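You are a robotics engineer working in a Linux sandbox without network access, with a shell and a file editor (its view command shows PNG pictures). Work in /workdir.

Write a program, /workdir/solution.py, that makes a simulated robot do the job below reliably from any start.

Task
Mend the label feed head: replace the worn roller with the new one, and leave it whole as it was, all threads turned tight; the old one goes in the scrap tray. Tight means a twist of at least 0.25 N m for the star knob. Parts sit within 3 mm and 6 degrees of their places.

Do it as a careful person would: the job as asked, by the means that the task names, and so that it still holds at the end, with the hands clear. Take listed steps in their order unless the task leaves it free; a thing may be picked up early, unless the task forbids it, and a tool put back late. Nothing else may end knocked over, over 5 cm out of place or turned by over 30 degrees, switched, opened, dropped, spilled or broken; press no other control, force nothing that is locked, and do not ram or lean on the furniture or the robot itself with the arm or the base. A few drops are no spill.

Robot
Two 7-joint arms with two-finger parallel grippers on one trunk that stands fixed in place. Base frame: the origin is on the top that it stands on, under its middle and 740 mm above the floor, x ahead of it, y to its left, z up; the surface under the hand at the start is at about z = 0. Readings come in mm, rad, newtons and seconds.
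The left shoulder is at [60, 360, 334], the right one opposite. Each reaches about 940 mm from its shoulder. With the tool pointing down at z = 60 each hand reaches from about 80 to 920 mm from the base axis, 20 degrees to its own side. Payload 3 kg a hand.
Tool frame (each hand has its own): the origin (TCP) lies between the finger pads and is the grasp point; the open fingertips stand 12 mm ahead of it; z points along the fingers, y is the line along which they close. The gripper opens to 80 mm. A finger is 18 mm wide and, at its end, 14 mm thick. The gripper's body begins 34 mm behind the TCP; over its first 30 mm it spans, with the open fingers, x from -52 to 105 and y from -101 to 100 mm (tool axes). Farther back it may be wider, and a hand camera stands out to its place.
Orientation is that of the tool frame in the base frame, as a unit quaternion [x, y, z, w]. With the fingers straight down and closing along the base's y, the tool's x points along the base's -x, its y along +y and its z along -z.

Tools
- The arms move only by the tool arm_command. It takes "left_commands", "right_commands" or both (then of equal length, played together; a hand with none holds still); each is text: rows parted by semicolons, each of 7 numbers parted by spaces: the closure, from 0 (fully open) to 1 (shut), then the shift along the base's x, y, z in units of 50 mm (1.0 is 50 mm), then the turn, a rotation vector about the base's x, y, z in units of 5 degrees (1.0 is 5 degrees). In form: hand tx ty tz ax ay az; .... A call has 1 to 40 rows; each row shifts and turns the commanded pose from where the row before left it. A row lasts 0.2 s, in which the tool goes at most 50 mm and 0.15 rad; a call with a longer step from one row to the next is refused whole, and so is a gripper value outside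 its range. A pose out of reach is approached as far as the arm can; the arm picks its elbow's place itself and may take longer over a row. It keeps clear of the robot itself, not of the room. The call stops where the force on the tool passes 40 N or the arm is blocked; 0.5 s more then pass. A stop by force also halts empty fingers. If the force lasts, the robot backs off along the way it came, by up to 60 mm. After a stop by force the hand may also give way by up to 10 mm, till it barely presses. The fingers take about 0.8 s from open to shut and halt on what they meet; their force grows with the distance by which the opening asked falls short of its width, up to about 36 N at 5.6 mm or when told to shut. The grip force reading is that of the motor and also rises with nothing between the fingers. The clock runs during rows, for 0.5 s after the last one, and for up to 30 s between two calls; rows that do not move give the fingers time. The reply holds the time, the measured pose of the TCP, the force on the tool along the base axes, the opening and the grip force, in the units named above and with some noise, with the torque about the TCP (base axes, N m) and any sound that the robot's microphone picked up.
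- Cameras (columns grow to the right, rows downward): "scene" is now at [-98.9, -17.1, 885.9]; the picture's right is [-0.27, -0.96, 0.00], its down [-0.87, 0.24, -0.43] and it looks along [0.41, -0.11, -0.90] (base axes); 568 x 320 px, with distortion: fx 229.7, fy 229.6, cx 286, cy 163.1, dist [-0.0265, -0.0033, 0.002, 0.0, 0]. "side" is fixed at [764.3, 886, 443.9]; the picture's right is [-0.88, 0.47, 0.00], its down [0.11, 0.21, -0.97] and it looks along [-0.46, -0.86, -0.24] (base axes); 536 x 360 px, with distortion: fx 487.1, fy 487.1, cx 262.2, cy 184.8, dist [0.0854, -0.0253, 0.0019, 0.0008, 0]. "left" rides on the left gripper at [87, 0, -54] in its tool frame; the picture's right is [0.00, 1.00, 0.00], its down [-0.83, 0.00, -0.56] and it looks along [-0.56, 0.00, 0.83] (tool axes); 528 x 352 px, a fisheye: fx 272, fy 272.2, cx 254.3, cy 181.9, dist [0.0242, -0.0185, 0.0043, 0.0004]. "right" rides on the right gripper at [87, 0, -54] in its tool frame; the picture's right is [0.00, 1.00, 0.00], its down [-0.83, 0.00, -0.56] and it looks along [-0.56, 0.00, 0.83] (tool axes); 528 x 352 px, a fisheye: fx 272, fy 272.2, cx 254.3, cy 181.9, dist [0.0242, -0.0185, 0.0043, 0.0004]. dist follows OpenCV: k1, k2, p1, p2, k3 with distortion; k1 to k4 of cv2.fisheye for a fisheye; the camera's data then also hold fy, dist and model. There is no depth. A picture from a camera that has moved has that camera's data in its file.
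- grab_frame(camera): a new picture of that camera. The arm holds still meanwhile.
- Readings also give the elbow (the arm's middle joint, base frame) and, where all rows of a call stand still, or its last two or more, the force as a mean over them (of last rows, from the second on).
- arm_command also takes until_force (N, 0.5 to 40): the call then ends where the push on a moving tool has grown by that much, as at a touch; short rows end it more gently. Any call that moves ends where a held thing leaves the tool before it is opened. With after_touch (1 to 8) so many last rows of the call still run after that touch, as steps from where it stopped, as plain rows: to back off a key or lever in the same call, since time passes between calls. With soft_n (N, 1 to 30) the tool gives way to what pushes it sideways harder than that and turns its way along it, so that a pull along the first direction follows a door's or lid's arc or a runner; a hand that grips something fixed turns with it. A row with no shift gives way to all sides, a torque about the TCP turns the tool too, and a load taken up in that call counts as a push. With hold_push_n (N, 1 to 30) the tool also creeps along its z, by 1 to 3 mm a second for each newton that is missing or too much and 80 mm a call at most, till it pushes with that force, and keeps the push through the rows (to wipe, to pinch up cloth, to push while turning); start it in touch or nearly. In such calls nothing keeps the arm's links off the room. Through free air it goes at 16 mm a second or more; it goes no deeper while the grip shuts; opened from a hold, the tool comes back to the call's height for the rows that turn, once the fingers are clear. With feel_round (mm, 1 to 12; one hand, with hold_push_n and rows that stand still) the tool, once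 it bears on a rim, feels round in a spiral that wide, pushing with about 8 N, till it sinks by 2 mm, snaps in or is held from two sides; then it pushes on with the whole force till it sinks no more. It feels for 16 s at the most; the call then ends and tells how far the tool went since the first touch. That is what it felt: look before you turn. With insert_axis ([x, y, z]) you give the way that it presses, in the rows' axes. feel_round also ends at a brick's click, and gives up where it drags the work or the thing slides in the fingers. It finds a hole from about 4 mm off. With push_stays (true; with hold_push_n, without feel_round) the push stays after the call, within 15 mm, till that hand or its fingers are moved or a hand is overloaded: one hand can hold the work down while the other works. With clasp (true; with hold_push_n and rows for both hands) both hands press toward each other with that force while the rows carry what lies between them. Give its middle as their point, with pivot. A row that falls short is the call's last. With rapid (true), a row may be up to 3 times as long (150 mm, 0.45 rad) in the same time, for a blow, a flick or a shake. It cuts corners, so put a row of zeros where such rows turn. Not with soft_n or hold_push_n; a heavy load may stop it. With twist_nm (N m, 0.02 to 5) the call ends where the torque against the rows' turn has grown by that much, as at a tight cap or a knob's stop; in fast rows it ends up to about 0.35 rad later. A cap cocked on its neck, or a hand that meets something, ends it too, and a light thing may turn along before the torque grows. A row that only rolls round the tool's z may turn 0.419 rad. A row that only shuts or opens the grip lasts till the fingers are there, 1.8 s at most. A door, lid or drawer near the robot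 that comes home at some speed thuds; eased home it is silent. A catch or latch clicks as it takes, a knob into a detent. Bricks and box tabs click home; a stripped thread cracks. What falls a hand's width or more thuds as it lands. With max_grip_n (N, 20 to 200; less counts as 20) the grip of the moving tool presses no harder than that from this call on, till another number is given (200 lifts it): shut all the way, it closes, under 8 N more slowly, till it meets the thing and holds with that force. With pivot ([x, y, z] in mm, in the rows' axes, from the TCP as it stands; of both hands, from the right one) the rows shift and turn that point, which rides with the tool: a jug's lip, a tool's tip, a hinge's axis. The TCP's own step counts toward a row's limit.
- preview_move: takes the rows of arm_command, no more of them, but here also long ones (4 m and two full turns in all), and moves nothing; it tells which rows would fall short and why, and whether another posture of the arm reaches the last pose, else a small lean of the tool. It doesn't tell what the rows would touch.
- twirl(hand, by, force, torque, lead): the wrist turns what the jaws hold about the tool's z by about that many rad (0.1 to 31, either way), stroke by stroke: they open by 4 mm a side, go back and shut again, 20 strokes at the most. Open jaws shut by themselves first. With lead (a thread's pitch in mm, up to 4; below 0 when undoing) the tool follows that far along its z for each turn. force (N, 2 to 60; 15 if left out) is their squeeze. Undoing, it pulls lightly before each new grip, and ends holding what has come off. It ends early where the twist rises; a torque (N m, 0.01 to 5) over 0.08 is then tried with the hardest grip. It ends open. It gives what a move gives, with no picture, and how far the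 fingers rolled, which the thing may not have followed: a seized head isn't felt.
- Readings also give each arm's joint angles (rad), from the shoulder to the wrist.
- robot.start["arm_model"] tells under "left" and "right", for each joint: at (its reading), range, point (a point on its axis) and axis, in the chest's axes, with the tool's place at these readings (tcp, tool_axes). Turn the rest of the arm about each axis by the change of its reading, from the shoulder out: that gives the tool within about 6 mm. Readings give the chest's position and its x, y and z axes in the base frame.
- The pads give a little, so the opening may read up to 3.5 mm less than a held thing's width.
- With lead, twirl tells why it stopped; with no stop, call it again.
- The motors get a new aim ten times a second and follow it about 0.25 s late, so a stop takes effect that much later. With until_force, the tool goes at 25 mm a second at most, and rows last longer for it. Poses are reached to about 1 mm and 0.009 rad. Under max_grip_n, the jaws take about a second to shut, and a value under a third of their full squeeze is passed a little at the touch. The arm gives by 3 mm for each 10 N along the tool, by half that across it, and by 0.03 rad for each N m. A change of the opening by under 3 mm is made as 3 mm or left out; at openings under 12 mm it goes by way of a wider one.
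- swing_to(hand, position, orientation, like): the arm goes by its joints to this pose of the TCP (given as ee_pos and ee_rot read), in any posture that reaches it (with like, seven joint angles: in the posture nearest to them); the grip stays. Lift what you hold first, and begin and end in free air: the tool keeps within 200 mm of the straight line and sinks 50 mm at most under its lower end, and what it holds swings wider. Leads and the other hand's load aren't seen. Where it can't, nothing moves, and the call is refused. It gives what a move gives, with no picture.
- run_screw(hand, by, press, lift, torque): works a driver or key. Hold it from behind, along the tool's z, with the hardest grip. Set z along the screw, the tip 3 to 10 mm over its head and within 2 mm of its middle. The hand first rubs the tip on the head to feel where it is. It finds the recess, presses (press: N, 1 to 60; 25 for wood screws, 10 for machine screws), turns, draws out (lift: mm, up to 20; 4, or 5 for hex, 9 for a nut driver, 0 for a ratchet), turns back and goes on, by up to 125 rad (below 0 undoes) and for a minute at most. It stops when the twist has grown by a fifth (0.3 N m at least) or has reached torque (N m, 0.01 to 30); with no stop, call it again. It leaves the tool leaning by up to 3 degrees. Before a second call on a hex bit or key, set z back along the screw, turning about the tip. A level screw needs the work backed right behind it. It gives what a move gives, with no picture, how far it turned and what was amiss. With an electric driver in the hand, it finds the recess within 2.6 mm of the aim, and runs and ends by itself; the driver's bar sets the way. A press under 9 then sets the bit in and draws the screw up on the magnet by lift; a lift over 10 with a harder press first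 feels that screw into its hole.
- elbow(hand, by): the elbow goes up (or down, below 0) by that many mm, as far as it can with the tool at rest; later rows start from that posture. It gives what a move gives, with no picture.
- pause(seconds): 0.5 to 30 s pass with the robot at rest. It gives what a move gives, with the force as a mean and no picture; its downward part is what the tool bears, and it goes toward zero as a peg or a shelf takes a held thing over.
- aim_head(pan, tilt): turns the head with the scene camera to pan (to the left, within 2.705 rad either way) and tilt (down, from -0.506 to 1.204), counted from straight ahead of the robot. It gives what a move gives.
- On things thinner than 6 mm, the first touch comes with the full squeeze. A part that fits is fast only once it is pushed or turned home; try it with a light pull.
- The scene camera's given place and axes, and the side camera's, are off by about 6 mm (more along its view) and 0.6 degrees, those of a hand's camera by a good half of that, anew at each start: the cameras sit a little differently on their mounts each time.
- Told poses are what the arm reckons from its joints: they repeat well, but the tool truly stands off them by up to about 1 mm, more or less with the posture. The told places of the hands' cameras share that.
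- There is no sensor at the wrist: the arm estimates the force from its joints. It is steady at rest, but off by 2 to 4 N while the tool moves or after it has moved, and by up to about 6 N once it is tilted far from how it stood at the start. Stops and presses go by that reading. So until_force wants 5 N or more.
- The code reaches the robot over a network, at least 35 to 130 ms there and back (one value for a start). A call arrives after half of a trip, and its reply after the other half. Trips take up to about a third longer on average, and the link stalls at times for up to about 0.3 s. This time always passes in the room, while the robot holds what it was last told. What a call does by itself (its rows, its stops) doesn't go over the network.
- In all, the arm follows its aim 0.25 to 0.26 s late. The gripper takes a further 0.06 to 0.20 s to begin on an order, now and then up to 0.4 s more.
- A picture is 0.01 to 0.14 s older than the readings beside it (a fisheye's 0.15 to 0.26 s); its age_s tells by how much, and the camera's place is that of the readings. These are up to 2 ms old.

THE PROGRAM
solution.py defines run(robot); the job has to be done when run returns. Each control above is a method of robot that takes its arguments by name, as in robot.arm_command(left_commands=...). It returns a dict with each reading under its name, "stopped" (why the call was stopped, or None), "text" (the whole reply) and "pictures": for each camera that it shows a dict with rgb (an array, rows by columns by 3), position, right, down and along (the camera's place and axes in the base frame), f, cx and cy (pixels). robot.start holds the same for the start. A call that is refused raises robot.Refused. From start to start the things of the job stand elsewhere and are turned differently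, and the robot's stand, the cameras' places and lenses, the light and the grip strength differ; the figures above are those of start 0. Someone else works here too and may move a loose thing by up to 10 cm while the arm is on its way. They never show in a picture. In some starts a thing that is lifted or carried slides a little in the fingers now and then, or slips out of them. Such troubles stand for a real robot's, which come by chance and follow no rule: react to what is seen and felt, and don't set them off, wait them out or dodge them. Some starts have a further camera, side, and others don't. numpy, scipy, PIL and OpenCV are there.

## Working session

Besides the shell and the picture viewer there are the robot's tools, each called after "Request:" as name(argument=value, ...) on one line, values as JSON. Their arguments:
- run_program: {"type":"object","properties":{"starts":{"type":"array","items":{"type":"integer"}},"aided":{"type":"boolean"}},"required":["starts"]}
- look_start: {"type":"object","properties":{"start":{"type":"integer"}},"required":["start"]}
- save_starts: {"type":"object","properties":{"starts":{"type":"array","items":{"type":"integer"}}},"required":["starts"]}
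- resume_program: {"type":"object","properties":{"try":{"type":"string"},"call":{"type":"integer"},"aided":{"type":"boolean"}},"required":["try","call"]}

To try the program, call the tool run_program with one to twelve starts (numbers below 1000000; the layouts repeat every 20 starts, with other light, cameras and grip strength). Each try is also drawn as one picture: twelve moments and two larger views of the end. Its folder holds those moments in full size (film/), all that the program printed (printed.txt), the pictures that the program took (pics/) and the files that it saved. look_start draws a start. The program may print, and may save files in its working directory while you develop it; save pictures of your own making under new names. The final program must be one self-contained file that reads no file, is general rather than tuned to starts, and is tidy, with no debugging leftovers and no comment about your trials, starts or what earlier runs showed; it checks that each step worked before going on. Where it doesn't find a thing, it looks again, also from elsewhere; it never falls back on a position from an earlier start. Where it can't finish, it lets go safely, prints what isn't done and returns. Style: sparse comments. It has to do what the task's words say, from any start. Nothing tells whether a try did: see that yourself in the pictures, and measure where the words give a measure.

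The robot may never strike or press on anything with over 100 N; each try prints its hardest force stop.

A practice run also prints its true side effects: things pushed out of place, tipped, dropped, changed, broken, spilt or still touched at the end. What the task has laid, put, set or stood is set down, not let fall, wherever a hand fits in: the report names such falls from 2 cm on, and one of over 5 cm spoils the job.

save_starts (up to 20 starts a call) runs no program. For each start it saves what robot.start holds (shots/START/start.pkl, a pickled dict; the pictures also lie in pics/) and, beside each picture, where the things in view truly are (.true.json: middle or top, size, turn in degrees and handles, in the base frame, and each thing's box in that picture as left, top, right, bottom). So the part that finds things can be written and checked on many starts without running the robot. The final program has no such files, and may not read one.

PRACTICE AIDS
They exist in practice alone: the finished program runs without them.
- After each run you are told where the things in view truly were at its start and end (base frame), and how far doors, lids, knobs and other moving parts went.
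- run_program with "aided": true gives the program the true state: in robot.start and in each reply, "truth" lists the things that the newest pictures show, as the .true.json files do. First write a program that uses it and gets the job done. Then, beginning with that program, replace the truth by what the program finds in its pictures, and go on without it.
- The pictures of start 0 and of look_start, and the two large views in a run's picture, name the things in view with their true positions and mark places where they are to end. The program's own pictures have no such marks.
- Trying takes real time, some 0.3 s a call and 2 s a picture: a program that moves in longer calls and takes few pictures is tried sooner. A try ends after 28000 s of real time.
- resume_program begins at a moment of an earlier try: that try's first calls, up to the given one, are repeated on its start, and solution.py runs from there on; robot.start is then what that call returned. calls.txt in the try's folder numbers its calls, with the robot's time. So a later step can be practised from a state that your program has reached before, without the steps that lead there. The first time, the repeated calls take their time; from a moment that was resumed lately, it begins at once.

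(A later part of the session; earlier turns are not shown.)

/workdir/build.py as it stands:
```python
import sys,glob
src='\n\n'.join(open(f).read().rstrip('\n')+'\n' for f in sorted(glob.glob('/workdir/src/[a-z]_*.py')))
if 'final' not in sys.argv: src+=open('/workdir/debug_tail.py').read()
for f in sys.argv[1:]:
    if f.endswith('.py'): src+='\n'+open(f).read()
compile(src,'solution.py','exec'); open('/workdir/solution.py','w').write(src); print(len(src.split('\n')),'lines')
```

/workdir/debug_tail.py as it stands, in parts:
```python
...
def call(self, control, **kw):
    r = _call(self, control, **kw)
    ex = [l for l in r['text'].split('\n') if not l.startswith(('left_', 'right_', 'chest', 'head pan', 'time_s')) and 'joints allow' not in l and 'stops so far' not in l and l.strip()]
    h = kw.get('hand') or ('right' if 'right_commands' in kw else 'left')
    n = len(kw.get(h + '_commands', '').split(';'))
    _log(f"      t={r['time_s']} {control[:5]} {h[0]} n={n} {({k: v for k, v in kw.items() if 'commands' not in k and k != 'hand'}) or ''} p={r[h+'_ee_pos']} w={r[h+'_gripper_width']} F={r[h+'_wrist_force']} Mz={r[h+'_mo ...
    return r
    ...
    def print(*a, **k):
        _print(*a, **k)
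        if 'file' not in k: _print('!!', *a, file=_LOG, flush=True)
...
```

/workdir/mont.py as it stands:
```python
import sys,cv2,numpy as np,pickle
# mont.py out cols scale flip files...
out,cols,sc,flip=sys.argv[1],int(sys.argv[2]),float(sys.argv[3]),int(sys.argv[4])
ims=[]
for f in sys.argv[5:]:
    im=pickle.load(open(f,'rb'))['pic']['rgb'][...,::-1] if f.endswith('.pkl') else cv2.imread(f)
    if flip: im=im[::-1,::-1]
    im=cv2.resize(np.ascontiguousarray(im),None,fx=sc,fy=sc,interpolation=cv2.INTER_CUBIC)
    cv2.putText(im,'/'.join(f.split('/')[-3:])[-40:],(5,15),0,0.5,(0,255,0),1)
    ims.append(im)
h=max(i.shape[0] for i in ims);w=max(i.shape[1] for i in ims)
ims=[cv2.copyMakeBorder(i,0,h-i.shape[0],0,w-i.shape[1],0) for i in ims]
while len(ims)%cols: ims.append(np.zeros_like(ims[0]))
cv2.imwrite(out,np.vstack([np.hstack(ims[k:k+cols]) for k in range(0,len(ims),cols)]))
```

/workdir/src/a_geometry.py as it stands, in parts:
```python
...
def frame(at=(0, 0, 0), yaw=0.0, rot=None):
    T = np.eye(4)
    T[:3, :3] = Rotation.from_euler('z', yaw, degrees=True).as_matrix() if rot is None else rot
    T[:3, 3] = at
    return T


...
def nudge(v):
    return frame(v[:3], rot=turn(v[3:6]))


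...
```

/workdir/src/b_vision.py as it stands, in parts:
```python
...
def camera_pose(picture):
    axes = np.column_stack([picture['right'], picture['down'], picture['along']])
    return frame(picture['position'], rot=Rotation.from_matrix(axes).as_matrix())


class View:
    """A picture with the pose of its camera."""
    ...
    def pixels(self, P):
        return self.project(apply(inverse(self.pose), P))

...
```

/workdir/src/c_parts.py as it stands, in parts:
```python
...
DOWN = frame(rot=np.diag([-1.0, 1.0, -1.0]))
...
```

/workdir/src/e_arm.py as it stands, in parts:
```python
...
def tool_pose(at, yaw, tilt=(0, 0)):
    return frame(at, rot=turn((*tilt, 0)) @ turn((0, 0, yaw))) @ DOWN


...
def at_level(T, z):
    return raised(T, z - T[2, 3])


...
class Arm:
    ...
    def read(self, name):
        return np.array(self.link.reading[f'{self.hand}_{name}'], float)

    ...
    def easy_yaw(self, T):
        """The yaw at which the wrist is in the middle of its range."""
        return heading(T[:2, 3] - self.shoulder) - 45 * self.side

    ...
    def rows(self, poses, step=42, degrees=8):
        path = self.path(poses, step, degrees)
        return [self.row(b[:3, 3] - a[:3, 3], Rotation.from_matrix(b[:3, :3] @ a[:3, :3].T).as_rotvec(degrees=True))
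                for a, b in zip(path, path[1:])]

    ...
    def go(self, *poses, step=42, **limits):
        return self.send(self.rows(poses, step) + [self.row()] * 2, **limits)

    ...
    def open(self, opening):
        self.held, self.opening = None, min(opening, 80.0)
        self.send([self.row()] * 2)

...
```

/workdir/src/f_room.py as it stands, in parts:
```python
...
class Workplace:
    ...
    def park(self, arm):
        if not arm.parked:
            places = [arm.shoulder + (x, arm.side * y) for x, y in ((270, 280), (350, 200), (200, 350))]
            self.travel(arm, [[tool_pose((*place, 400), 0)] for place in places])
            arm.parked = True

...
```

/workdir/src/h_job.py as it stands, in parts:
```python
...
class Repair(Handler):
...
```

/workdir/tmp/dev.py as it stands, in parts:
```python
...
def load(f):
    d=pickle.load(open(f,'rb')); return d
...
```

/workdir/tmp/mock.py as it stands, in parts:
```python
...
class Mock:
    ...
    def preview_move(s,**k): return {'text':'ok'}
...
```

```bash
cd /workdir && sed 's/hand would fall short//; s/no clear posture reaches the last pose from here/NCP/; s/rad about the base axes//; s/it does with the tool turned by/turn/' runs/014_start18/printed.txt | cut -c1-220 | head -40; ls runs/014_start18/pics
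```

```text
left [-1.42, -0.7, -0.11, 2.41, -0.07, 1.43, -0.71] [ 30.  221.2 627.9] [ 59.9 700.  450. ] 10.4 None
right [-1.42, -0.7, -0.11, 2.41, -0.07, 1.43, -0.71] [  30.  -221.   628.2] [  59.8 -700.3  449.9] 13.5 None
right at [-0.56, -0.54, 1.57, 2.24, 0.64, 1.0, -1.24] [ -34.1 -204.1  605. ]
r 0 60 1 back [-0.0, -0.0] tw -75 gap 3 n 4 right : row 2, 3, 4 (row 2: the arm would meet the other arm; short by 91.0 mm and 0.262 rad; NCP)
r 0 90 1 back [-0.0, -0.0] tw -45 gap 7 n 4 right : row 2, 3, 4 (row 2: the arm would meet the other arm; short by 91.0 mm and 0.105 rad; NCP; turn [0.524, 0.0, 0.0] )
r 0 120 1 back [-0.0, -0.0] tw -15 gap 3 n 4 right : row 2, 3, 4 (row 2: the arm would meet the other arm; short by 91.0 mm and 0.07 rad; NCP)
r 15 60 -1 back [-0.13, -0.22] tw -75 gap 13 n 4 right : row 2, 3, 4 (row 2: the arm would meet the other arm; short by 89.0 mm and 0.262 rad; NCP)
r 15 90 -1 back [-0.0, -0.26] tw -45 gap 18 n 4 right : row 2, 3, 4 (row 2: the arm would meet the other arm; short by 59.0 mm and 0.087 rad; NCP; turn [0.262, 0.0, 0.0] )
r 15 120 -1 back [0.13, -0.22] tw -15 gap 12 n 4 right : row 2, 3, 4 (row 2: the arm would meet the other arm; short by 37.0 mm and 0.052 rad; NCP; turn [0.262, -0.436, -0.14] )
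r 30 60 -1 back [-0.25, -0.43] tw -75 gap 15 n 4 right : row 3, 4 (row 3: the arm would meet the robot's body; short by 34.0 mm and 0.0 rad; NCP; turn [0.227, 0.401, 0.262] )
r 30 90 -1 back [-0.0, -0.5] tw -45 gap 28 n 4 right : row 2, 3, 4 (row 2: the arm would meet the robot's body; short by 35.0 mm and 0.07 rad; another posture of the arm reaches the last pose)
r 30 120 -1 back [0.25, -0.43] tw -15 gap 13 n 4 right : row 3, 4 (row 3: the arm would meet the robot's body; short by 39.0 mm and 0.0 rad; NCP; turn [0.227, -0.384, -0.262] )
r 45 300 1 back [0.35, -0.61] tw 165 gap 8 n 7 right : row 4, 5, 6, 7 (row 4: joint 3, 7 at its end (1 is at the shoulder); short by 28.0 mm and 0.349 rad; NCP)
right at [-1.4, -0.7, -0.13, 2.4, -0.08, 1.44, -0.7] [  25.  -221.   627.9]
left at [-0.39, -0.61, 0.73, 2.76, 0.5, 0.93, -1.16] [-40.9 260.  628. ]
l 30 60 -1 back [-0.25, -0.43] tw -163 gap 15 n 8 left : row 3, 4, 5, 6, 7, 8 (row 3: joint 2, 4 at its end (1 is at the shoulder); short by 33.0 mm and 0.384 rad; NCP; turn [0.227, 0.401, 0.262] )
l 30 90 -1 back [-0.0, -0.5] tw -133 gap 28 n 8 left : row 4, 5, 6, 7, 8 (row 4: joint 2, 4 at its end (1 is at the shoulder); short by 42.0 mm and 0.419 rad; another posture of the arm reaches the last pose)
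l 30 120 -1 back [0.25, -0.43] tw -103 gap 14 n 7 left : row 4, 5, 6, 7 (row 4: joint 2, 4 at its end (1 is at the shoulder); short by 8.0 mm and 0.07 rad; NCP; turn [0.227, -0.401, -0.262] )
l 45 210 1 back [-0.61, -0.35] tw -13 gap 1 n 5 left : row 1, 2, 3, 4, 5 (row 1: joint 2, 4 at its end (1 is at the shoulder); short by 11.0 mm and 0.052 rad; NCP)
l 45 300 1 back [0.35, -0.61] tw 77 gap 8 n 5 left : row 4, 5 (row 4: the arm would meet the robot's body; short by 39.0 mm and 0.0 rad; NCP; turn [0.454, -0.035, -0.262] )
l 60 210 1 back [-0.75, -0.43] tw -13 gap 1 n 5 left : row 1, 2, 3, 4, 5 (row 1: joint 2, 4 at its end (1 is at the shoulder); short by 18.0 mm and 0.087 rad; NCP)
l 60 300 1 back [0.43, -0.75] tw 77 gap 16 n 5 left : row 4, 5 (row 4: the arm would meet the robot's body; short by 42.0 mm and 0.0 rad; NCP; turn [0.07, -0.105, -0.227] )
l 60 330 1 back [0.75, -0.43] tw 107 gap 4 n 5 left : row 4, 5 (row 4: the arm would meet the robot's body; short by 42.0 mm and 0.0 rad; NCP)
l 75 210 1 back [-0.84, -0.48] tw -13 gap 1 n 5 left : row 1, 2, 3, 4, 5 (row 1: joint 2, 4 at its end (1 is at the shoulder); short by 24.0 mm and 0.14 rad; NCP)
l 75 300 1 back [0.48, -0.84] tw 77 gap 17 n 5 left : row 4, 5 (row 4: the arm would meet the robot's body; short by 40.0 mm and 0.0 rad; NCP; turn [0.192, 0.052, -0.175] )
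l 75 330 1 back [0.84, -0.48] tw 107 gap 2 n 5 left : row 4, 5 (row 4: the arm would meet the robot's body; short by 40.0 mm and 0.0 rad; NCP)
000_left.json
000_left.png
000_right.json
000_right.png
000_scene.json
000_scene.png
000_side.json
000_side.png
009_scene.json
009_scene.png
010_side.json
010_side.png
```

```bash
cd /workdir && cat > tmp/exp18.py <<'EOF'
import re
def short(text):
    if 'fall short' not in text: return 'OK'
    t = re.sub(r'\s+', ' ', text)
    for a, b in (('hand would fall short', ''), ('no clear posture reaches the last pose from here', 'NCP'), ('rad about the base axes', ''), ('it does with the tool turned by', 'turn'), ('another posture of the arm reaches the last pose', 'OTHER'), ('the arm would meet', ''), ('(1 is at the shoulder)', '')):
        t = t.replace(a, b)
    return t[:200]
def run(robot):
    job = Repair(robot)
    L, R = job.arms
    for arm in job.arms: job.park(arm)
    def swing(arm, T, like=None):
        try:
            r = job.link.call('swing_to', hand=arm.hand, position=list(T[:3,3]), orientation=list(Rotation.from_matrix(T[:3,:3]).as_quat()), **({'like': like} if like else {}))
            print('swing', arm.hand, arm.read('joint angles').round(2).tolist(), arm.read('elbow'), arm.read('ee_pos'), r['time_s'], r['stopped']); return True
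        except robot.Refused as e: print('refused', e)
    def pv(arm, poses):
        return short(robot.preview_move(**{f'{arm.hand}_commands': ';'.join(arm.rows(poses, 150, 40))})['text'])
    swing(L, tool_pose((60, 860, 450), 45), [-np.pi/2, -0.1, 0, 1.9, 0, 1.5, -0.785])
    robot.grab_frame(camera='scene'); robot.grab_frame(camera='side')
    part = job.new; part.pose = frame((56, 233, 0))
    arm = R
    via = (330, 60, 300)
    T = tool_pose(via, arm.easy_yaw(frame(via)))
    arm.go(tool_pose((400, -300, 400), 30))
    swing(arm, T, [1.0, 0, 0, 2.0, 0, 1.5, -0.785])
    def grip(slant, yaw): return part.pose @ frame(yaw=yaw) @ nudge((0, 0, 50 + 0.1 * slant, 0, -slant, 0)) @ DOWN
    for slant in (10, 20, 30, 40):
        for yaw in (80, 90, 100, 110):
            T = grip(slant, yaw)
            print(slant, yaw, pv(arm, [at_level(T, 200), T]))
    for slant, yaw in ((30, 90), (30, 100), (20, 90)):
        T = grip(slant, yaw)
        if swing(arm, at_level(T, 130)):
            print('down', slant, yaw, pv(arm, [T]))
            for by in (-60, -60, 200):
                job.link.call('elbow', hand='right', by=by)
                print('elbow', by, arm.read('joint angles').round(2).tolist(), arm.read('elbow'), pv(arm, [T]))
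            robot.grab_frame(camera='scene'); robot.grab_frame(camera='side')
            break
EOF
python build.py tmp/exp18.py
```

```text
1258 lines
```

Request:
run_program(starts=[18], aided=true)

```text
start 18: the program ran to its end; ended at 23 s after 35 calls; force stops 0; side effects: none; picture: runs/015_start18/film.png
truly, at the start (base frame, mm): drive roller middle [255.0, 120.0, 63.0], turned -90.0 degrees; new roller middle [56.0, 233.0, 28.0], turned -44.0 degrees; blue bridge middle [255.0, 100.0, 102.0], turned -90.0 degrees; star knob middle [255.0, 178.0, 117.0], turned -90.0 degrees; star knob middle [255.0, 22.0, 117.0], turned -90.0 degrees; worn roller middle [255.0, 83.0, 57.0], turned -90.0 degrees; scrap tray top [300.0, -170.0, 4.0], turned -90.0 degrees; leaflet middle [593.0, 89.0, 133.0], turned -89.0 degrees; parts rest middle [370.0, 370.0, 8.0], turned -90.0 degrees
truly, at the end (base frame, mm): drive roller middle [255.0, 120.0, 63.0], turned -90.0 degrees; new roller middle [56.0, 233.0, 28.0], turned -44.0 degrees; blue bridge middle [255.0, 100.0, 102.0], turned -90.0 degrees; star knob middle [255.0, 178.0, 117.0], turned -90.0 degrees; star knob middle [255.0, 22.0, 117.0], turned -90.0 degrees; worn roller middle [255.0, 83.0, 57.0], turned -90.0 degrees; scrap tray top [300.0, -170.0, 4.0], turned -90.0 degrees; parts rest middle [370.0, 370.0, 8.0], turned -90.0 degrees
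swing left [-1.52, -0.19, -0.05, 1.98, -0.01, 1.35, -0.78] [ 57.  380.2 659.9] [ 59.9 860.5 450. ] 10.7 None
swing right [0.96, -0.11, 0.04, 2.28, 0.0, 0.97, -0.79] [  84.9 -318.1  657. ] [330.1  60.2 299.7] 15.6 None
10 80 right : row 4 (row 4:  the robot's body; short by 51.0 mm and 0.0 rad; NCP; turn [0.436, 0.297, 0.07] )
10 90 right : row 4 (row 4:  the robot's body; short by 51.0 mm and 0.0 rad; NCP; turn [0.367, 0.367, 0.07] )
10 100 right : row 4 (row 4:  the robot's body; short by 51.0 mm and 0.0 rad; NCP; turn [0.524, 0.087, 0.0] )
10 110 right : row 4 (row 4:  the robot's body; short by 51.0 mm and 0.0 rad; NCP; turn [0.471, -0.209, -0.07] )
20 80 right : row 4 (row 4:  the robot's body; short by 43.0 mm and 0.0 rad; NCP; turn [0.209, 0.14, 0.07] )
20 90 right : row 4 (row 4:  the robot's body; short by 46.0 mm and 0.0 rad; NCP; turn [0.192, 0.175, 0.07] )
20 100 right : row 4 (row 4:  the robot's body; short by 43.0 mm and 0.0 rad; NCP; turn [0.262, 0.052, 0.0] )
20 110 right : row 4 (row 4:  the robot's body; short by 45.0 mm and 0.0 rad; NCP; turn [0.244, 0.087, 0.0] )
30 80 OK
30 90 OK
30 100 OK
30 110 right : row 4 (row 4:  the robot's body; short by 34.0 mm and 0.0 rad; NCP; turn [0.07, -0.209, -0.14] )
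40 80 OK
40 90 right : row 4 (row 4:  the robot's body; short by 110.0 mm and 0.0 rad; OTHER)
40 100 OK
40 110 right : row 4 (row 4:  the robot's body; short by 100.0 mm and 0.0 rad; NCP; turn [0.07, -0.192, -0.175] )
swing right [1.82, 0.43, -0.07, 2.22, 1.26, -0.07, -1.09] [  15.1 -158.1  586.9] [ 56.7 233.3 130. ] 19.4 None
down 30 90 OK
elbow -60 [1.83, 0.43, -0.08, 2.22, 1.25, -0.06, -1.08] [  14. -159.  587.] OK
elbow -60 [1.83, 0.43, -0.08, 2.22, 1.25, -0.06, -1.08] [  14. -159.  587.] OK
elbow 200 [1.83, 0.43, -0.08, 2.22, 1.25, -0.06, -1.08] [  14. -159.  587.] OK
```

```bash
cd /workdir && cat runs/015_start18/printed.txt | cut -c1-220 | head -40; ls runs/015_start18/pics | grep png
```

```text
swing left [-1.52, -0.19, -0.05, 1.98, -0.01, 1.35, -0.78] [ 57.  380.2 659.9] [ 59.9 860.5 450. ] 10.7 None
swing right [0.96, -0.11, 0.04, 2.28, 0.0, 0.97, -0.79] [  84.9 -318.1  657. ] [330.1  60.2 299.7] 15.6 None
10 80 right : row 4 (row 4:  the robot's body; short by 51.0 mm and 0.0 rad; NCP; turn [0.436, 0.297, 0.07] )
10 90 right : row 4 (row 4:  the robot's body; short by 51.0 mm and 0.0 rad; NCP; turn [0.367, 0.367, 0.07] )
10 100 right : row 4 (row 4:  the robot's body; short by 51.0 mm and 0.0 rad; NCP; turn [0.524, 0.087, 0.0] )
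10 110 right : row 4 (row 4:  the robot's body; short by 51.0 mm and 0.0 rad; NCP; turn [0.471, -0.209, -0.07] )
20 80 right : row 4 (row 4:  the robot's body; short by 43.0 mm and 0.0 rad; NCP; turn [0.209, 0.14, 0.07] )
20 90 right : row 4 (row 4:  the robot's body; short by 46.0 mm and 0.0 rad; NCP; turn [0.192, 0.175, 0.07] )
20 100 right : row 4 (row 4:  the robot's body; short by 43.0 mm and 0.0 rad; NCP; turn [0.262, 0.052, 0.0] )
20 110 right : row 4 (row 4:  the robot's body; short by 45.0 mm and 0.0 rad; NCP; turn [0.244, 0.087, 0.0] )
30 80 OK
30 90 OK
30 100 OK
30 110 right : row 4 (row 4:  the robot's body; short by 34.0 mm and 0.0 rad; NCP; turn [0.07, -0.209, -0.14] )
40 80 OK
40 90 right : row 4 (row 4:  the robot's body; short by 110.0 mm and 0.0 rad; OTHER)
40 100 OK
40 110 right : row 4 (row 4:  the robot's body; short by 100.0 mm and 0.0 rad; NCP; turn [0.07, -0.192, -0.175] )
swing right [1.82, 0.43, -0.07, 2.22, 1.26, -0.07, -1.09] [  15.1 -158.1  586.9] [ 56.7 233.3 130. ] 19.4 None
down 30 90 OK
elbow -60 [1.83, 0.43, -0.08, 2.22, 1.25, -0.06, -1.08] [  14. -159.  587.] OK
elbow -60 [1.83, 0.43, -0.08, 2.22, 1.25, -0.06, -1.08] [  14. -159.  587.] OK
elbow 200 [1.83, 0.43, -0.08, 2.22, 1.25, -0.06, -1.08] [  14. -159.  587.] OK
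000_left.png
000_right.png
000_scene.png
000_side.png
007_scene.png
008_side.png
037_scene.png
038_side.png
```

```bash
cd /workdir && python mont.py tmp/m.png 2 1.5 0 runs/015_start18/pics/007_scene.png runs/015_start18/pics/008_side.png runs/015_start18/pics/037_scene.png runs/015_start18/pics/038_side.png
```

```text
(no output)
```

View /workdir/tmp/m.png

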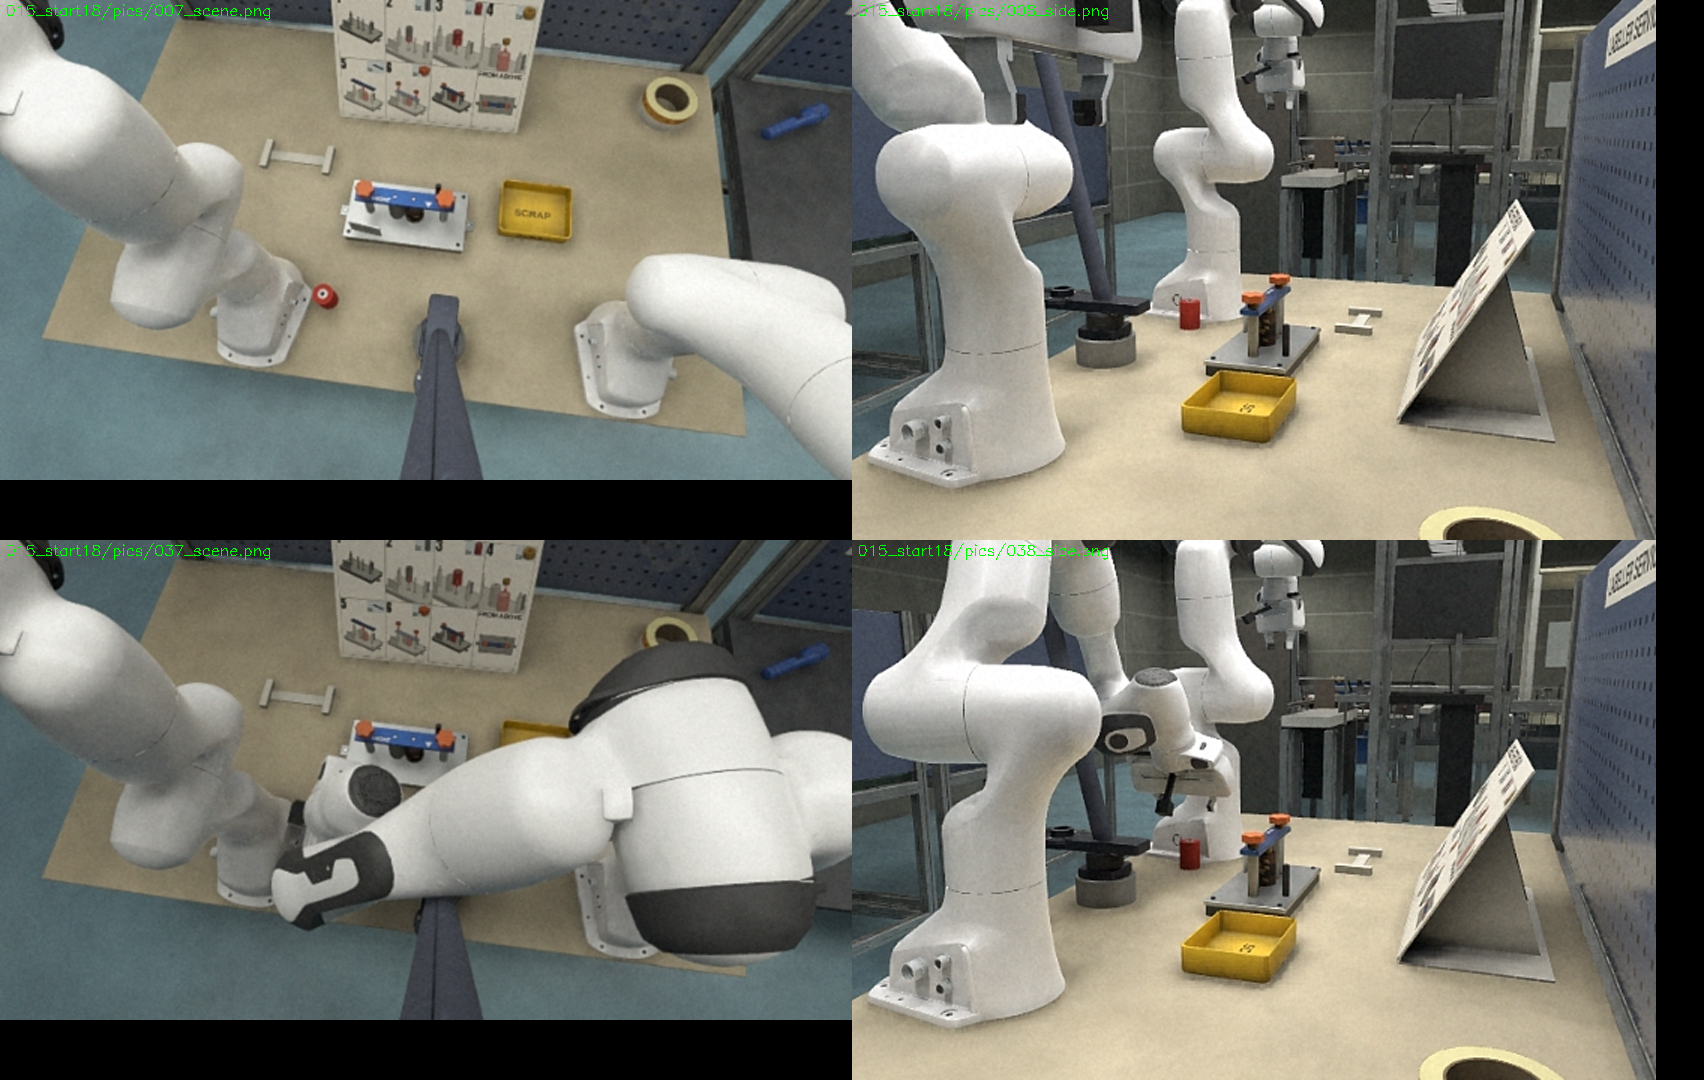

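```bash
cd /workdir && cat tmp/dev.py | head -40; cat tmp/k1.py | head -40; python - <<'EOF'
from PIL import Image
a=Image.open('runs/015_start18/pics/007_scene.png').crop((250,170,340,270)).resize((900,1000),Image.LANCZOS)
b=Image.open('runs/015_start18/pics/008_side.png').crop((115,150,215,260)).resize((909,1000),Image.LANCZOS)
m=Image.new('RGB',(1809,1000)); m.paste(a,(0,0)); m.paste(b,(900,0)); m.save('tmp/m.png')
EOF
```

```text
import sys,glob,pickle,json
src=''.join(open(f).read()+'\n\n' for f in sorted(glob.glob('/workdir/src/[a-z]_*.py')))
exec(compile(src,'all','exec'))
def load(f):
    d=pickle.load(open(f,'rb')); return d
def toolpose(d):
    h=d['hand']; return frame(d['read'][h+'_ee_pos'],rot=Rotation.from_quat(d['read'][h+'_ee_rot']).as_matrix())
def draw(view,items,scale=3,gain=1.2,flip=True,box=None):
    im=cv2.resize(view.rgb[...,::-1],None,fx=scale,fy=scale,interpolation=cv2.INTER_CUBIC)
    im=np.clip(im*gain,0,255).astype(np.uint8)
    for c in cv2.findContours(cv2.resize(view.hidden,None,fx=scale,fy=scale,interpolation=0),cv2.RETR_LIST,cv2.CHAIN_APPROX_NONE)[0]:
        cv2.polylines(im,[c],True,(255,0,255),1)
    for shape,T in items:
        P,at,across,w=view.edges(shape,T,2)
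        uv=view.project(apply(T,P))
        for u,a,ww,ac in zip(uv,at,w,across):
            good=ww>0.2 and abs((u-a)@ac)<1
            cv2.circle(im,tuple(np.round(((u+.5)*scale-.5)*16).astype(int)),20,(0,255,0) if good else (0,0,255),-1,cv2.LINE_AA,4)
    if flip: im=im[::-1,::-1]
    return np.ascontiguousarray(im)
def sheet(ims,cols,out='/workdir/tmp/a.png'):
    h=max(i.shape[0] for i in ims);w=max(i.shape[1] for i in ims)
    ims=[cv2.copyMakeBorder(i,0,h-i.shape[0],0,w-i.shape[1],0) for i in ims]
    while len(ims)%cols: ims.append(np.zeros_like(ims[0]))
    cv2.imwrite(out,np.vstack([np.hstack(ims[k:k+cols]) for k in range(0,len(ims),cols)]))
exec(open('/workdir/tmp/dev.py').read())
np.set_printoptions(precision=2,suppress=True,linewidth=200)
def vw(f):
    d=load(f); h=d['hand']; tool=camera_pose(d['pic'])@inverse(MOUNT); tool[:3,3]=d['read'][h+'_ee_pos']
    v=View(d['pic'],tool@d['mount']); v.tool=tool; v.d=d
    v.hidden=v.cover(fingers(d['read'][h+'_gripper_width']+(5 if d['held'] else 0)),tool)
    return v
def truepose(d,part,key):
    ts=[t for t in d['truth'] if key in t['name'] and 'centre' in t]
    g=d['poses'][part]
    t=min(ts,key=lambda t:np.linalg.norm(np.array(t['centre'])-g[:3,3]))
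    return t
if __name__=='__main__':
    K=knob('k'); ims=[]
    for n in (7,11,35,36,37,40,42,45,46,50,55,58):
        v=vw(f'runs/011_start0/v{n:03d}.pkl'); d=v.d
        t=truepose(d,d['held'],'star knob')
        P=frame(np.array(t['centre'])-(0,0,11.3),t['yaw'])
        im=draw(v,[],4,1.0)
        ims.append(im[250:700,820:1380])
    sheet(ims,4)
```

View /workdir/tmp/m.png

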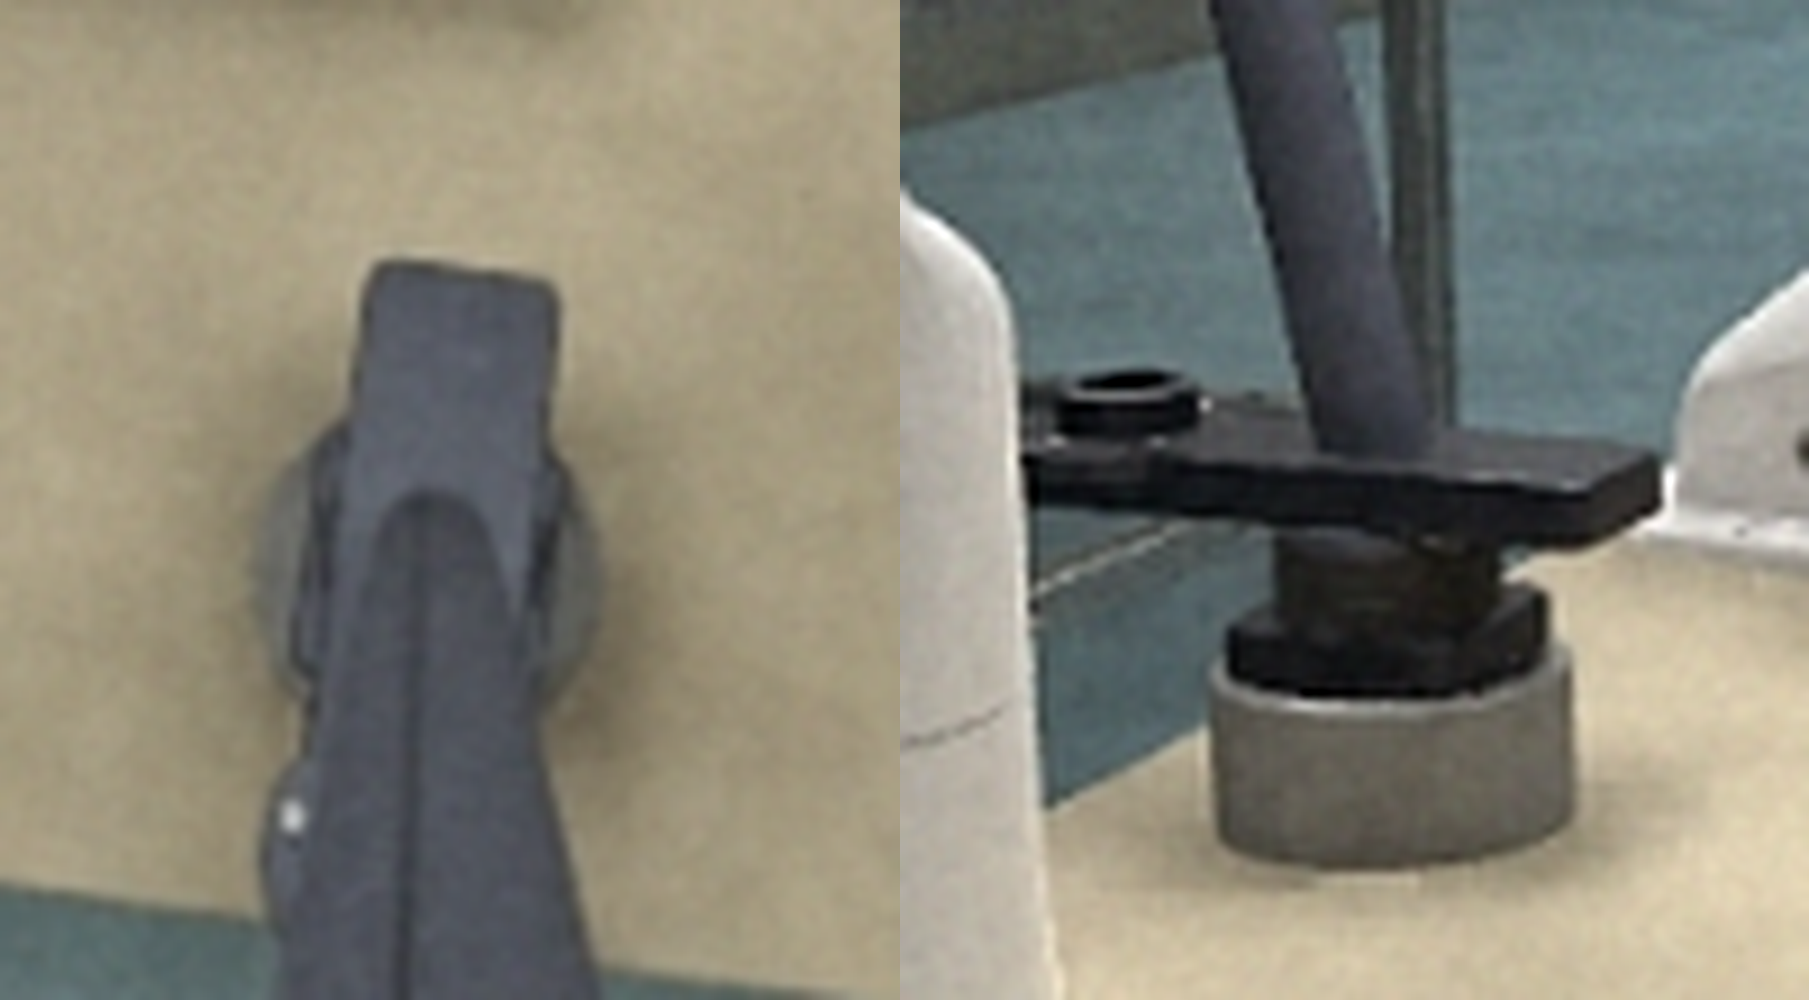

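```bash
cd /workdir && python - <<'EOF'
exec(open('tmp/dev.py').read())
from PIL import Image
def V(f):
    j=json.load(open(f+'.json')); j=j.get('camera',j) if isinstance(j.get('camera'),dict) else j
    j['rgb']=np.array(Image.open(f+'.png').convert('RGB')); return View(j,camera_pose(j))
a,b=V('runs/015_start18/pics/007_scene'),V('runs/015_start18/pics/008_side')
from scipy.optimize import least_squares
for pa,pb in (((305,197.5),(190.5,203.5)),((287,195.7),(198,199.5))):
    r=least_squares(lambda P: np.r_[a.pixels(P)-pa,b.pixels(P)-pb],[50,0,100]); print(r.x,r.fun)
for P in ((0,0,120),(-10,0,200),(-30,0,300),(-50,0,450),(-70,0,600)): print(P,b.pixels(np.array(P,float)))
EOF
```

```text
[ 73.25996327 -21.49830237 112.09945702] [ 0.25309771  0.6445619   0.5997803  -0.13230461]
[ 70.89484047  27.16245101 111.56556414] [ 0.37698417  1.00326828  0.95714471 -0.23662955]
(0, 0, 120) [168.32320833 196.33882735]
(-10, 0, 200) [163.51796271 164.55547977]
(-30, 0, 300) [154.53918434 123.75655218]
(-50, 0, 450) [144.06995215  60.32689358]
(-70, 0, 600) [132.78917642  -6.61598488]
```

```bash
cd /workdir && python - <<'EOF'
import pickle,glob,numpy as np
for run in ('013_start38','013_start27'):
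    for f in sorted(glob.glob(f'runs/{run}/v*.pkl'))[1::6][:10]:
        d=pickle.load(open(f,'rb')); h=d['hand']
        if h=='scene': continue
        print(run[-2:],f[-7:-4],h,np.round(d['read'][h+'_joint angles'],2).tolist(),d['read'][h+'_ee_pos'])
EOF
grep -n -B12 -A6 'slipped' runs/013_start22/log.txt | cut -c1-230 | head -40
```

```text
38 002 right [1.2, 0.09, -0.02, 2.35, -0.0, 0.7, -1.97] [253.5, 111.2, 195.8]
38 008 right [0.23, 0.31, 0.04, 2.59, -0.01, 0.24, -1.29] [480.5, -241.1, 49.6]
38 014 right [-0.73, -0.52, 1.94, 2.35, 0.75, 0.74, -0.93] [255.5, 99.9, 144.7]
38 020 right [-0.63, -0.39, 1.81, 2.41, 0.6, 0.73, -1.18] [255.2, 83.5, 168.4]
27 002 right [1.09, -0.02, -0.04, 2.49, 0.0, 0.68, -2.11] [295.9, 41.9, 195.5]
27 008 right [0.99, 0.43, 0.32, 2.4, -0.4, 0.36, 1.13] [158.3, 120.4, 49.9]
27 014 right [-0.01, 0.24, 1.01, 2.46, -0.38, 0.59, -0.27] [304.8, 50.0, 144.1]
27 020 right [-0.34, 0.15, 1.33, 2.51, -0.25, 0.62, -0.73] [304.9, 34.4, 168.7]
27 026 right [0.41, 1.13, 0.95, 1.61, -1.07, 1.0, -2.64] [320.7, 260.2, 40.6]
27 032 right [-0.76, 0.3, 0.24, 2.71, -0.45, 0.16, -1.14] [414.3, -515.1, 37.7]
27 038 right [-1.22, -0.48, 2.33, 2.21, 0.56, 0.68, -2.3] [305.2, 128.2, 124.6]
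27 044 right [-0.22, 0.07, 1.13, 2.69, -0.15, 0.43, -2.23] [305.1, -27.7, 125.3]
238-      t=392.1 arm_c l n=2  p=[330.7, 640.4, 399.6] w=64.8 F=[0.8, 0.4, 0.6] Mz=-0.06 ['stops so far: 1, the hardest at 40 N']
239-    preview fails [array([330.7, 640.4, 399.6]), array([338.4, 226.3, 399.6]), array([ 80.8, -98.1, 399.6]), array([ 80.8, -98.1,  84. ]), array([ 80.8, -98.1,  50. ])] left hand would fall short: row 7, 8, 9, 10, 11 (row 7: t
240-      t=401.8 arm_c l n=33  p=[79.7, -98.1, 84.7] w=64.8 F=[0.1, -0.5, 1.2] Mz=-0.06 ['stops so far: 1, the hardest at 40 N']
241-    travel left  v029 -> [ 80.8 -98.1  84. ] yaw [-230.    0.    0.] twist -98
242-    sight left new roller v030 [  82.1 -100.     0. ] y0.0 l0.0 (was [ 80.8 -98.1   0. ] y0.0 l0.0) | true [83.0, -100.0, 28.0] y92.0 l0 err [-0.9  0.   0. ] q [0.96]
243-      t=403.1 arm_c l n=3  p=[81.9, -99.7, 73.8] w=64.8 F=[0.0, -1.0, 1.0] Mz=0.02 ['stops so far: 1, the hardest at 40 N']
244-      t=405.0 arm_c l n=7 {'until_force': 10} p=[82.3, -99.9, 50.2] w=64.8 F=[1.6, -0.6, 1.0] Mz=0.06 ['stops so far: 1, the hardest at 40 N']
245-      t=406.6 arm_c l n=3  p=[82.3, -99.8, 50.1] w=39.4 F=[1.2, -0.5, 1.3] Mz=-0.01 ['stops so far: 1, the hardest at 40 N']
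246-      t=408.1 arm_c l n=5  p=[82.4, -99.7, 74.9] w=39.4 F=[0.8, 1.0, -1.0] Mz=0.04 ['stops so far: 1, the hardest at 40 N']
247-    measure_hold  v031 True hold [0.5 0.1 0.4] y-130.1 l0.1 at [ 82.  -99.3  25.3] y0.0 l0.1 | true [83.0, -100.0, 53.0] y92.0 l0 err [-1.   0.6  0.3] q [0.99]
248-      t=411.8 arm_c l n=22  p=[121.0, -126.8, 200.5] w=0.0 F=[0.0, 1.6, 0.2] Mz=-0.02 ['heard: thud', 'stops so far: 1, the hardest at 40 N', 'stopped in row 7 (left hand): the held thing left the tool; the commanded pose is n
249-      t=412.9 pause l n=1 {'seconds': 0.5} p=[121.3, -126.6, 200.4] w=0.0 F=[0.6, 1.7, -0.3] Mz=-0.03 ['stops so far: 1, the hardest at 40 N']
250:!! Trying again: the new roller slipped out of the fingers.
251-  > put_back new roller t=412.9
252-  > put_on new roller t=412.9
253-  > pick left new roller t=412.9
254-      t=414.4 arm_c l n=2  p=[121.3, -126.6, 200.3] w=65.5 F=[0.4, 1.7, -0.2] Mz=-0.03 ['stops so far: 1, the hardest at 40 N']
255-      t=418.1 arm_c l n=14  p=[120.8, -127.2, 234.9] w=65.5 F=[-0.1, 1.0, 0.0] Mz=0.04 ['stops so far: 1, the hardest at 40 N']
256-    travel left  v031 -> [ 120.9 -126.5  234.9] yaw [-132.4    0.2   -0.3] twist -4
```

```bash
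cd /workdir && python mont.py tmp/m.png 4 0.85 0 $(for i in $(seq 0 19); do ls shots/$i/pics/000_side.png 2>/dev/null; done); ls shots/*/pics/000_side.png | wc -l
```

```text
20
```

View /workdir/tmp/m.png

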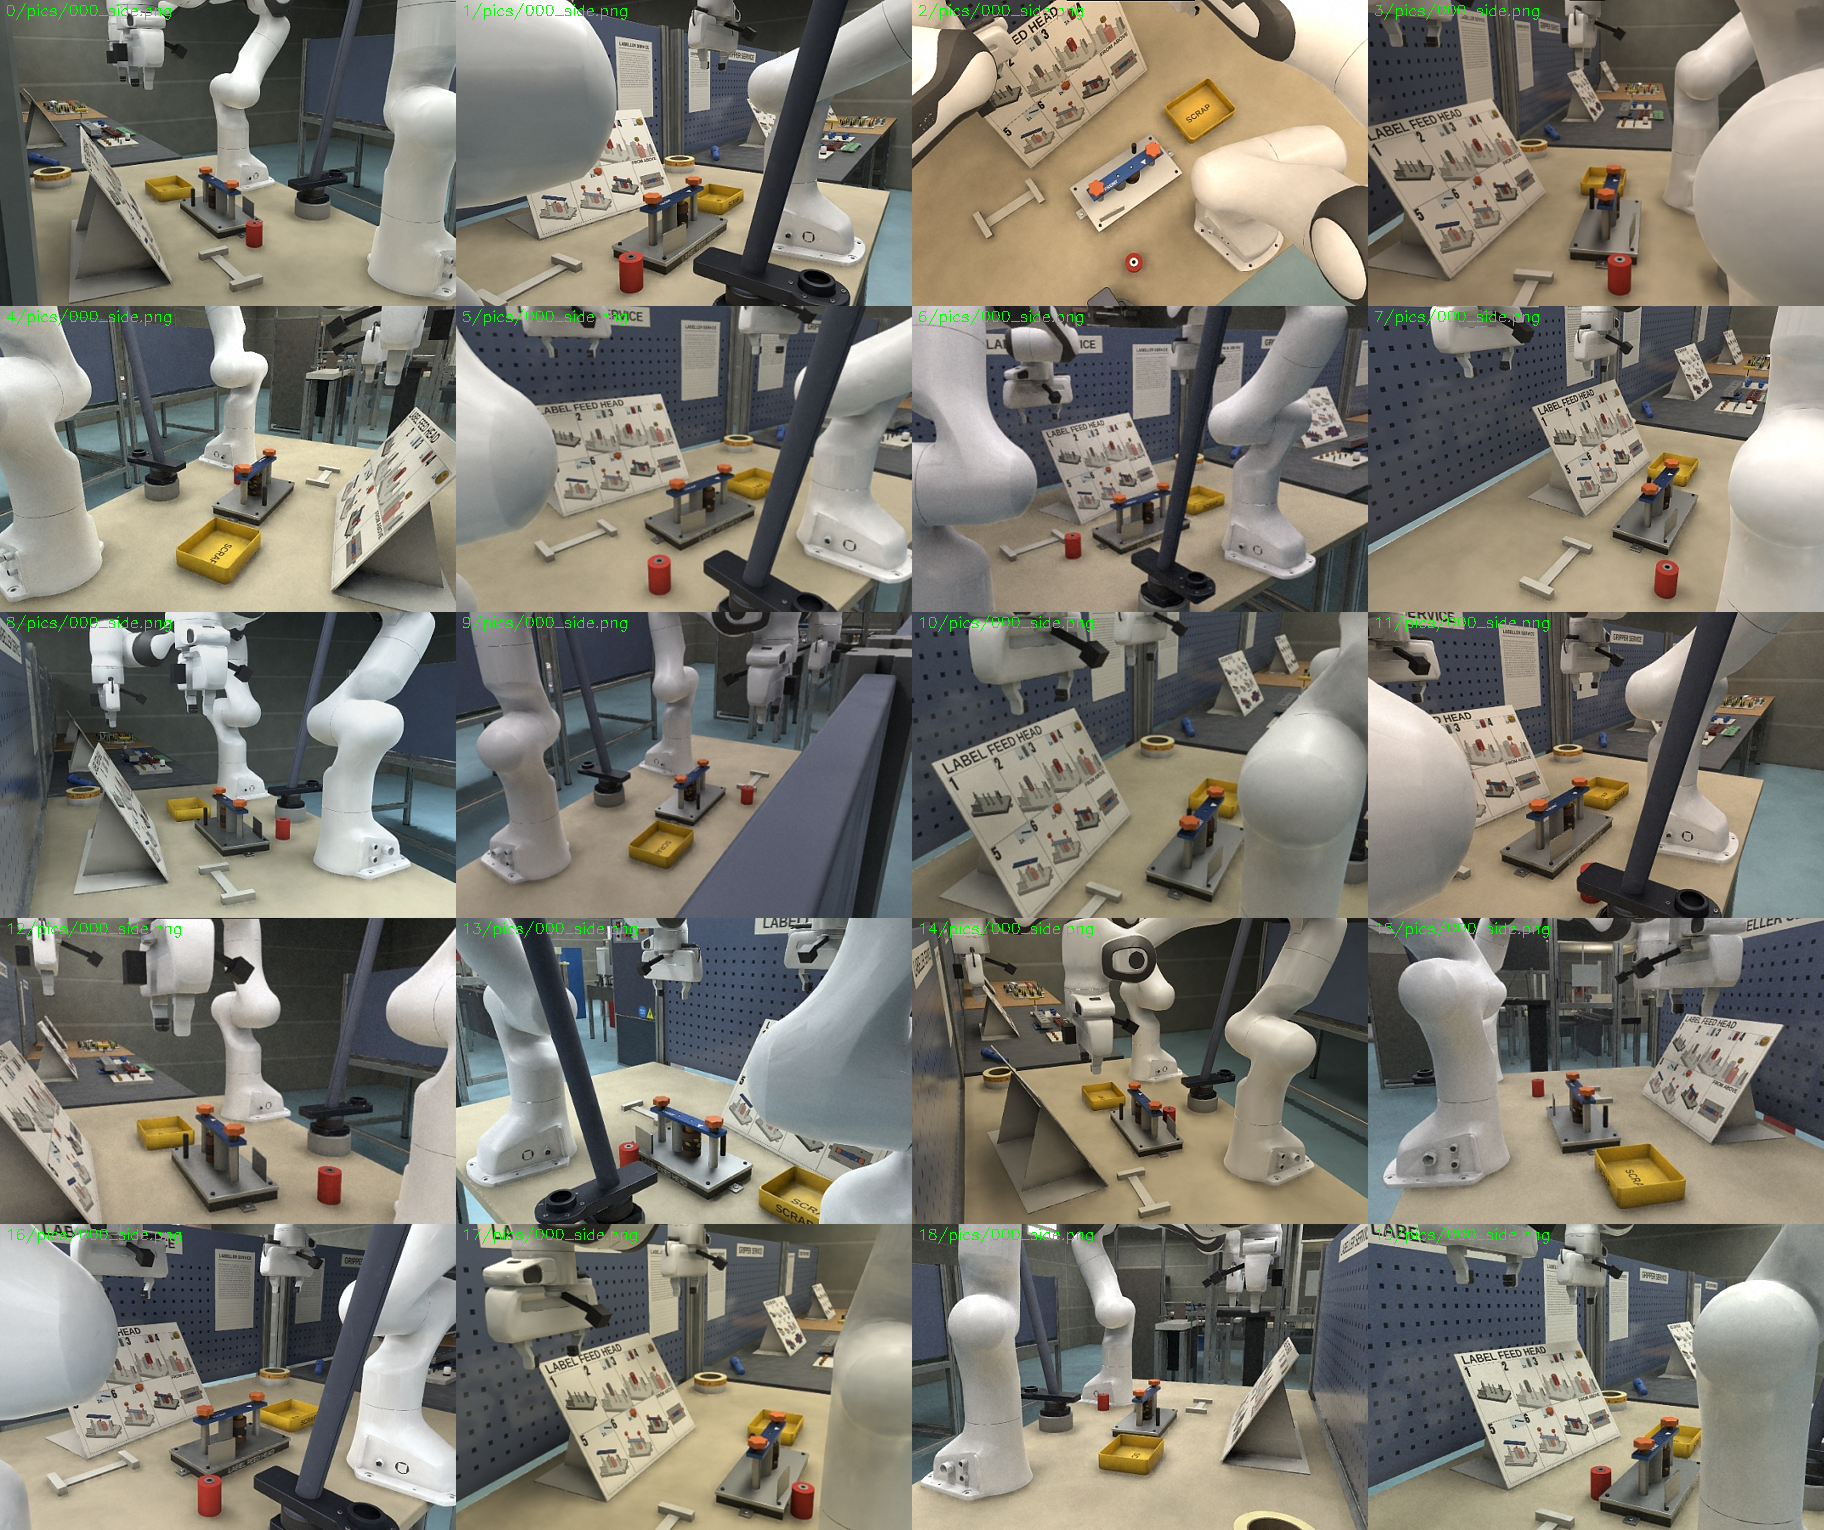

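```bash
cd /workdir && grep -H 'sight.*worn' runs/013_*/log.txt | cut -c1-90 | head; grep 'sight\|> spot' runs/013_start22/log.txt | sed -n '10,24p' | cut -c1-200
```

```text
runs/013_start22/log.txt:    sight left worn roller v022 [379.9 -59.8   0. ] y0.1 l0.0 (wa
runs/013_start22/log.txt:    sight right worn roller v025 [380.2 -59.2   0. ] y0.1 l0.0 (w
runs/013_start23/log.txt:    sight left worn roller v024 [ 400.6 -100.    -0. ] y-20.0 l0.
runs/013_start23/log.txt:    sight right worn roller v027 [399.6 -99.5  -0. ] y-20.0 l0.0 
runs/013_start25/log.txt:    sight left worn roller v022 [500.9  79.3   0. ] y-30.1 l0.0 (
runs/013_start25/log.txt:    sight right worn roller v025 [500.6  79.1   0.1] y-30.1 l0.0 
runs/013_start31/log.txt:    sight left worn roller v022 [ 400.2 -200.3    0. ] y10.2 l0.0
runs/013_start31/log.txt:    sight right worn roller v025 [ 399.8 -199.9    0. ] y10.2 l0.
    sight left new roller v032 None (was [ 121.1 -126.3  150.8] y27.6 l0.4) | true [297.0, 27.0, 20.0] y-113.0 l90 err [-176.  -153.4  158.8] q [0.03]
    sight left new roller v033 None (was [ 121.1 -126.3  150.8] y27.6 l0.4) | true [297.0, 27.0, 20.0] y-113.0 l90 err [-176.  -153.4  158.8] q [0.05, 0.14]
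    sight left new roller v034 None (was [ 121.1 -126.3  150.8] y27.6 l0.4) | true [297.0, 27.0, 20.0] y-113.0 l90 err [-176.  -153.4  158.8] q [0.05, 0.11]
  > spot new roller t=427.3
    sight left new roller v036 None (was [295.   27.3   0. ] y0.0 l0.0) | true [297.0, 27.0, 20.0] y-113.0 l90 err [-2.   0.3  8. ] q [0.09, 0.1]
    sight left new roller v037 None (was [295.   27.3   0. ] y0.0 l0.0) | true [297.0, 27.0, 20.0] y-113.0 l90 err [-2.   0.3  8. ] q [0.23, 0.23]
    sight left new roller v038 None (was [295.   27.3   0. ] y0.0 l0.0) | true [297.0, 27.0, 20.0] y-113.0 l90 err [-2.   0.3  8. ] q [0.24, 0.24]
  > spot new roller t=454.2
    sight left new roller v040 None (was [295.2  27.    0. ] y0.0 l0.0) | true [297.0, 27.0, 20.0] y-113.0 l90 err [-1.8 -0.   8. ] q [0.1, 0.1]
    sight left new roller v041 None (was [295.2  27.    0. ] y0.0 l0.0) | true [297.0, 27.0, 20.0] y-113.0 l90 err [-1.8 -0.   8. ] q [0.21, 0.21]
    sight left new roller v042 None (was [295.2  27.    0. ] y0.0 l0.0) | true [297.0, 27.0, 20.0] y-113.0 l90 err [-1.8 -0.   8. ] q [0.23, 0.23]
  > spot new roller t=478.7
    sight left new roller v044 None (was [295.2  26.9   0. ] y0.0 l0.0) | true [297.0, 27.0, 20.0] y-113.0 l90 err [-1.8 -0.1  8. ] q [0.06, 0.05]
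    sight left new roller v045 None (was [295.2  26.9   0. ] y0.0 l0.0) | true [297.0, 27.0, 20.0] y-113.0 l90 err [-1.8 -0.1  8. ] q [0.23, 0.23]
    sight left new roller v046 None (was [295.2  26.9   0. ] y0.0 l0.0) | true [297.0, 27.0, 20.0] y-113.0 l90 err [-1.8 -0.1  8. ] q [0.23, 0.22]
```

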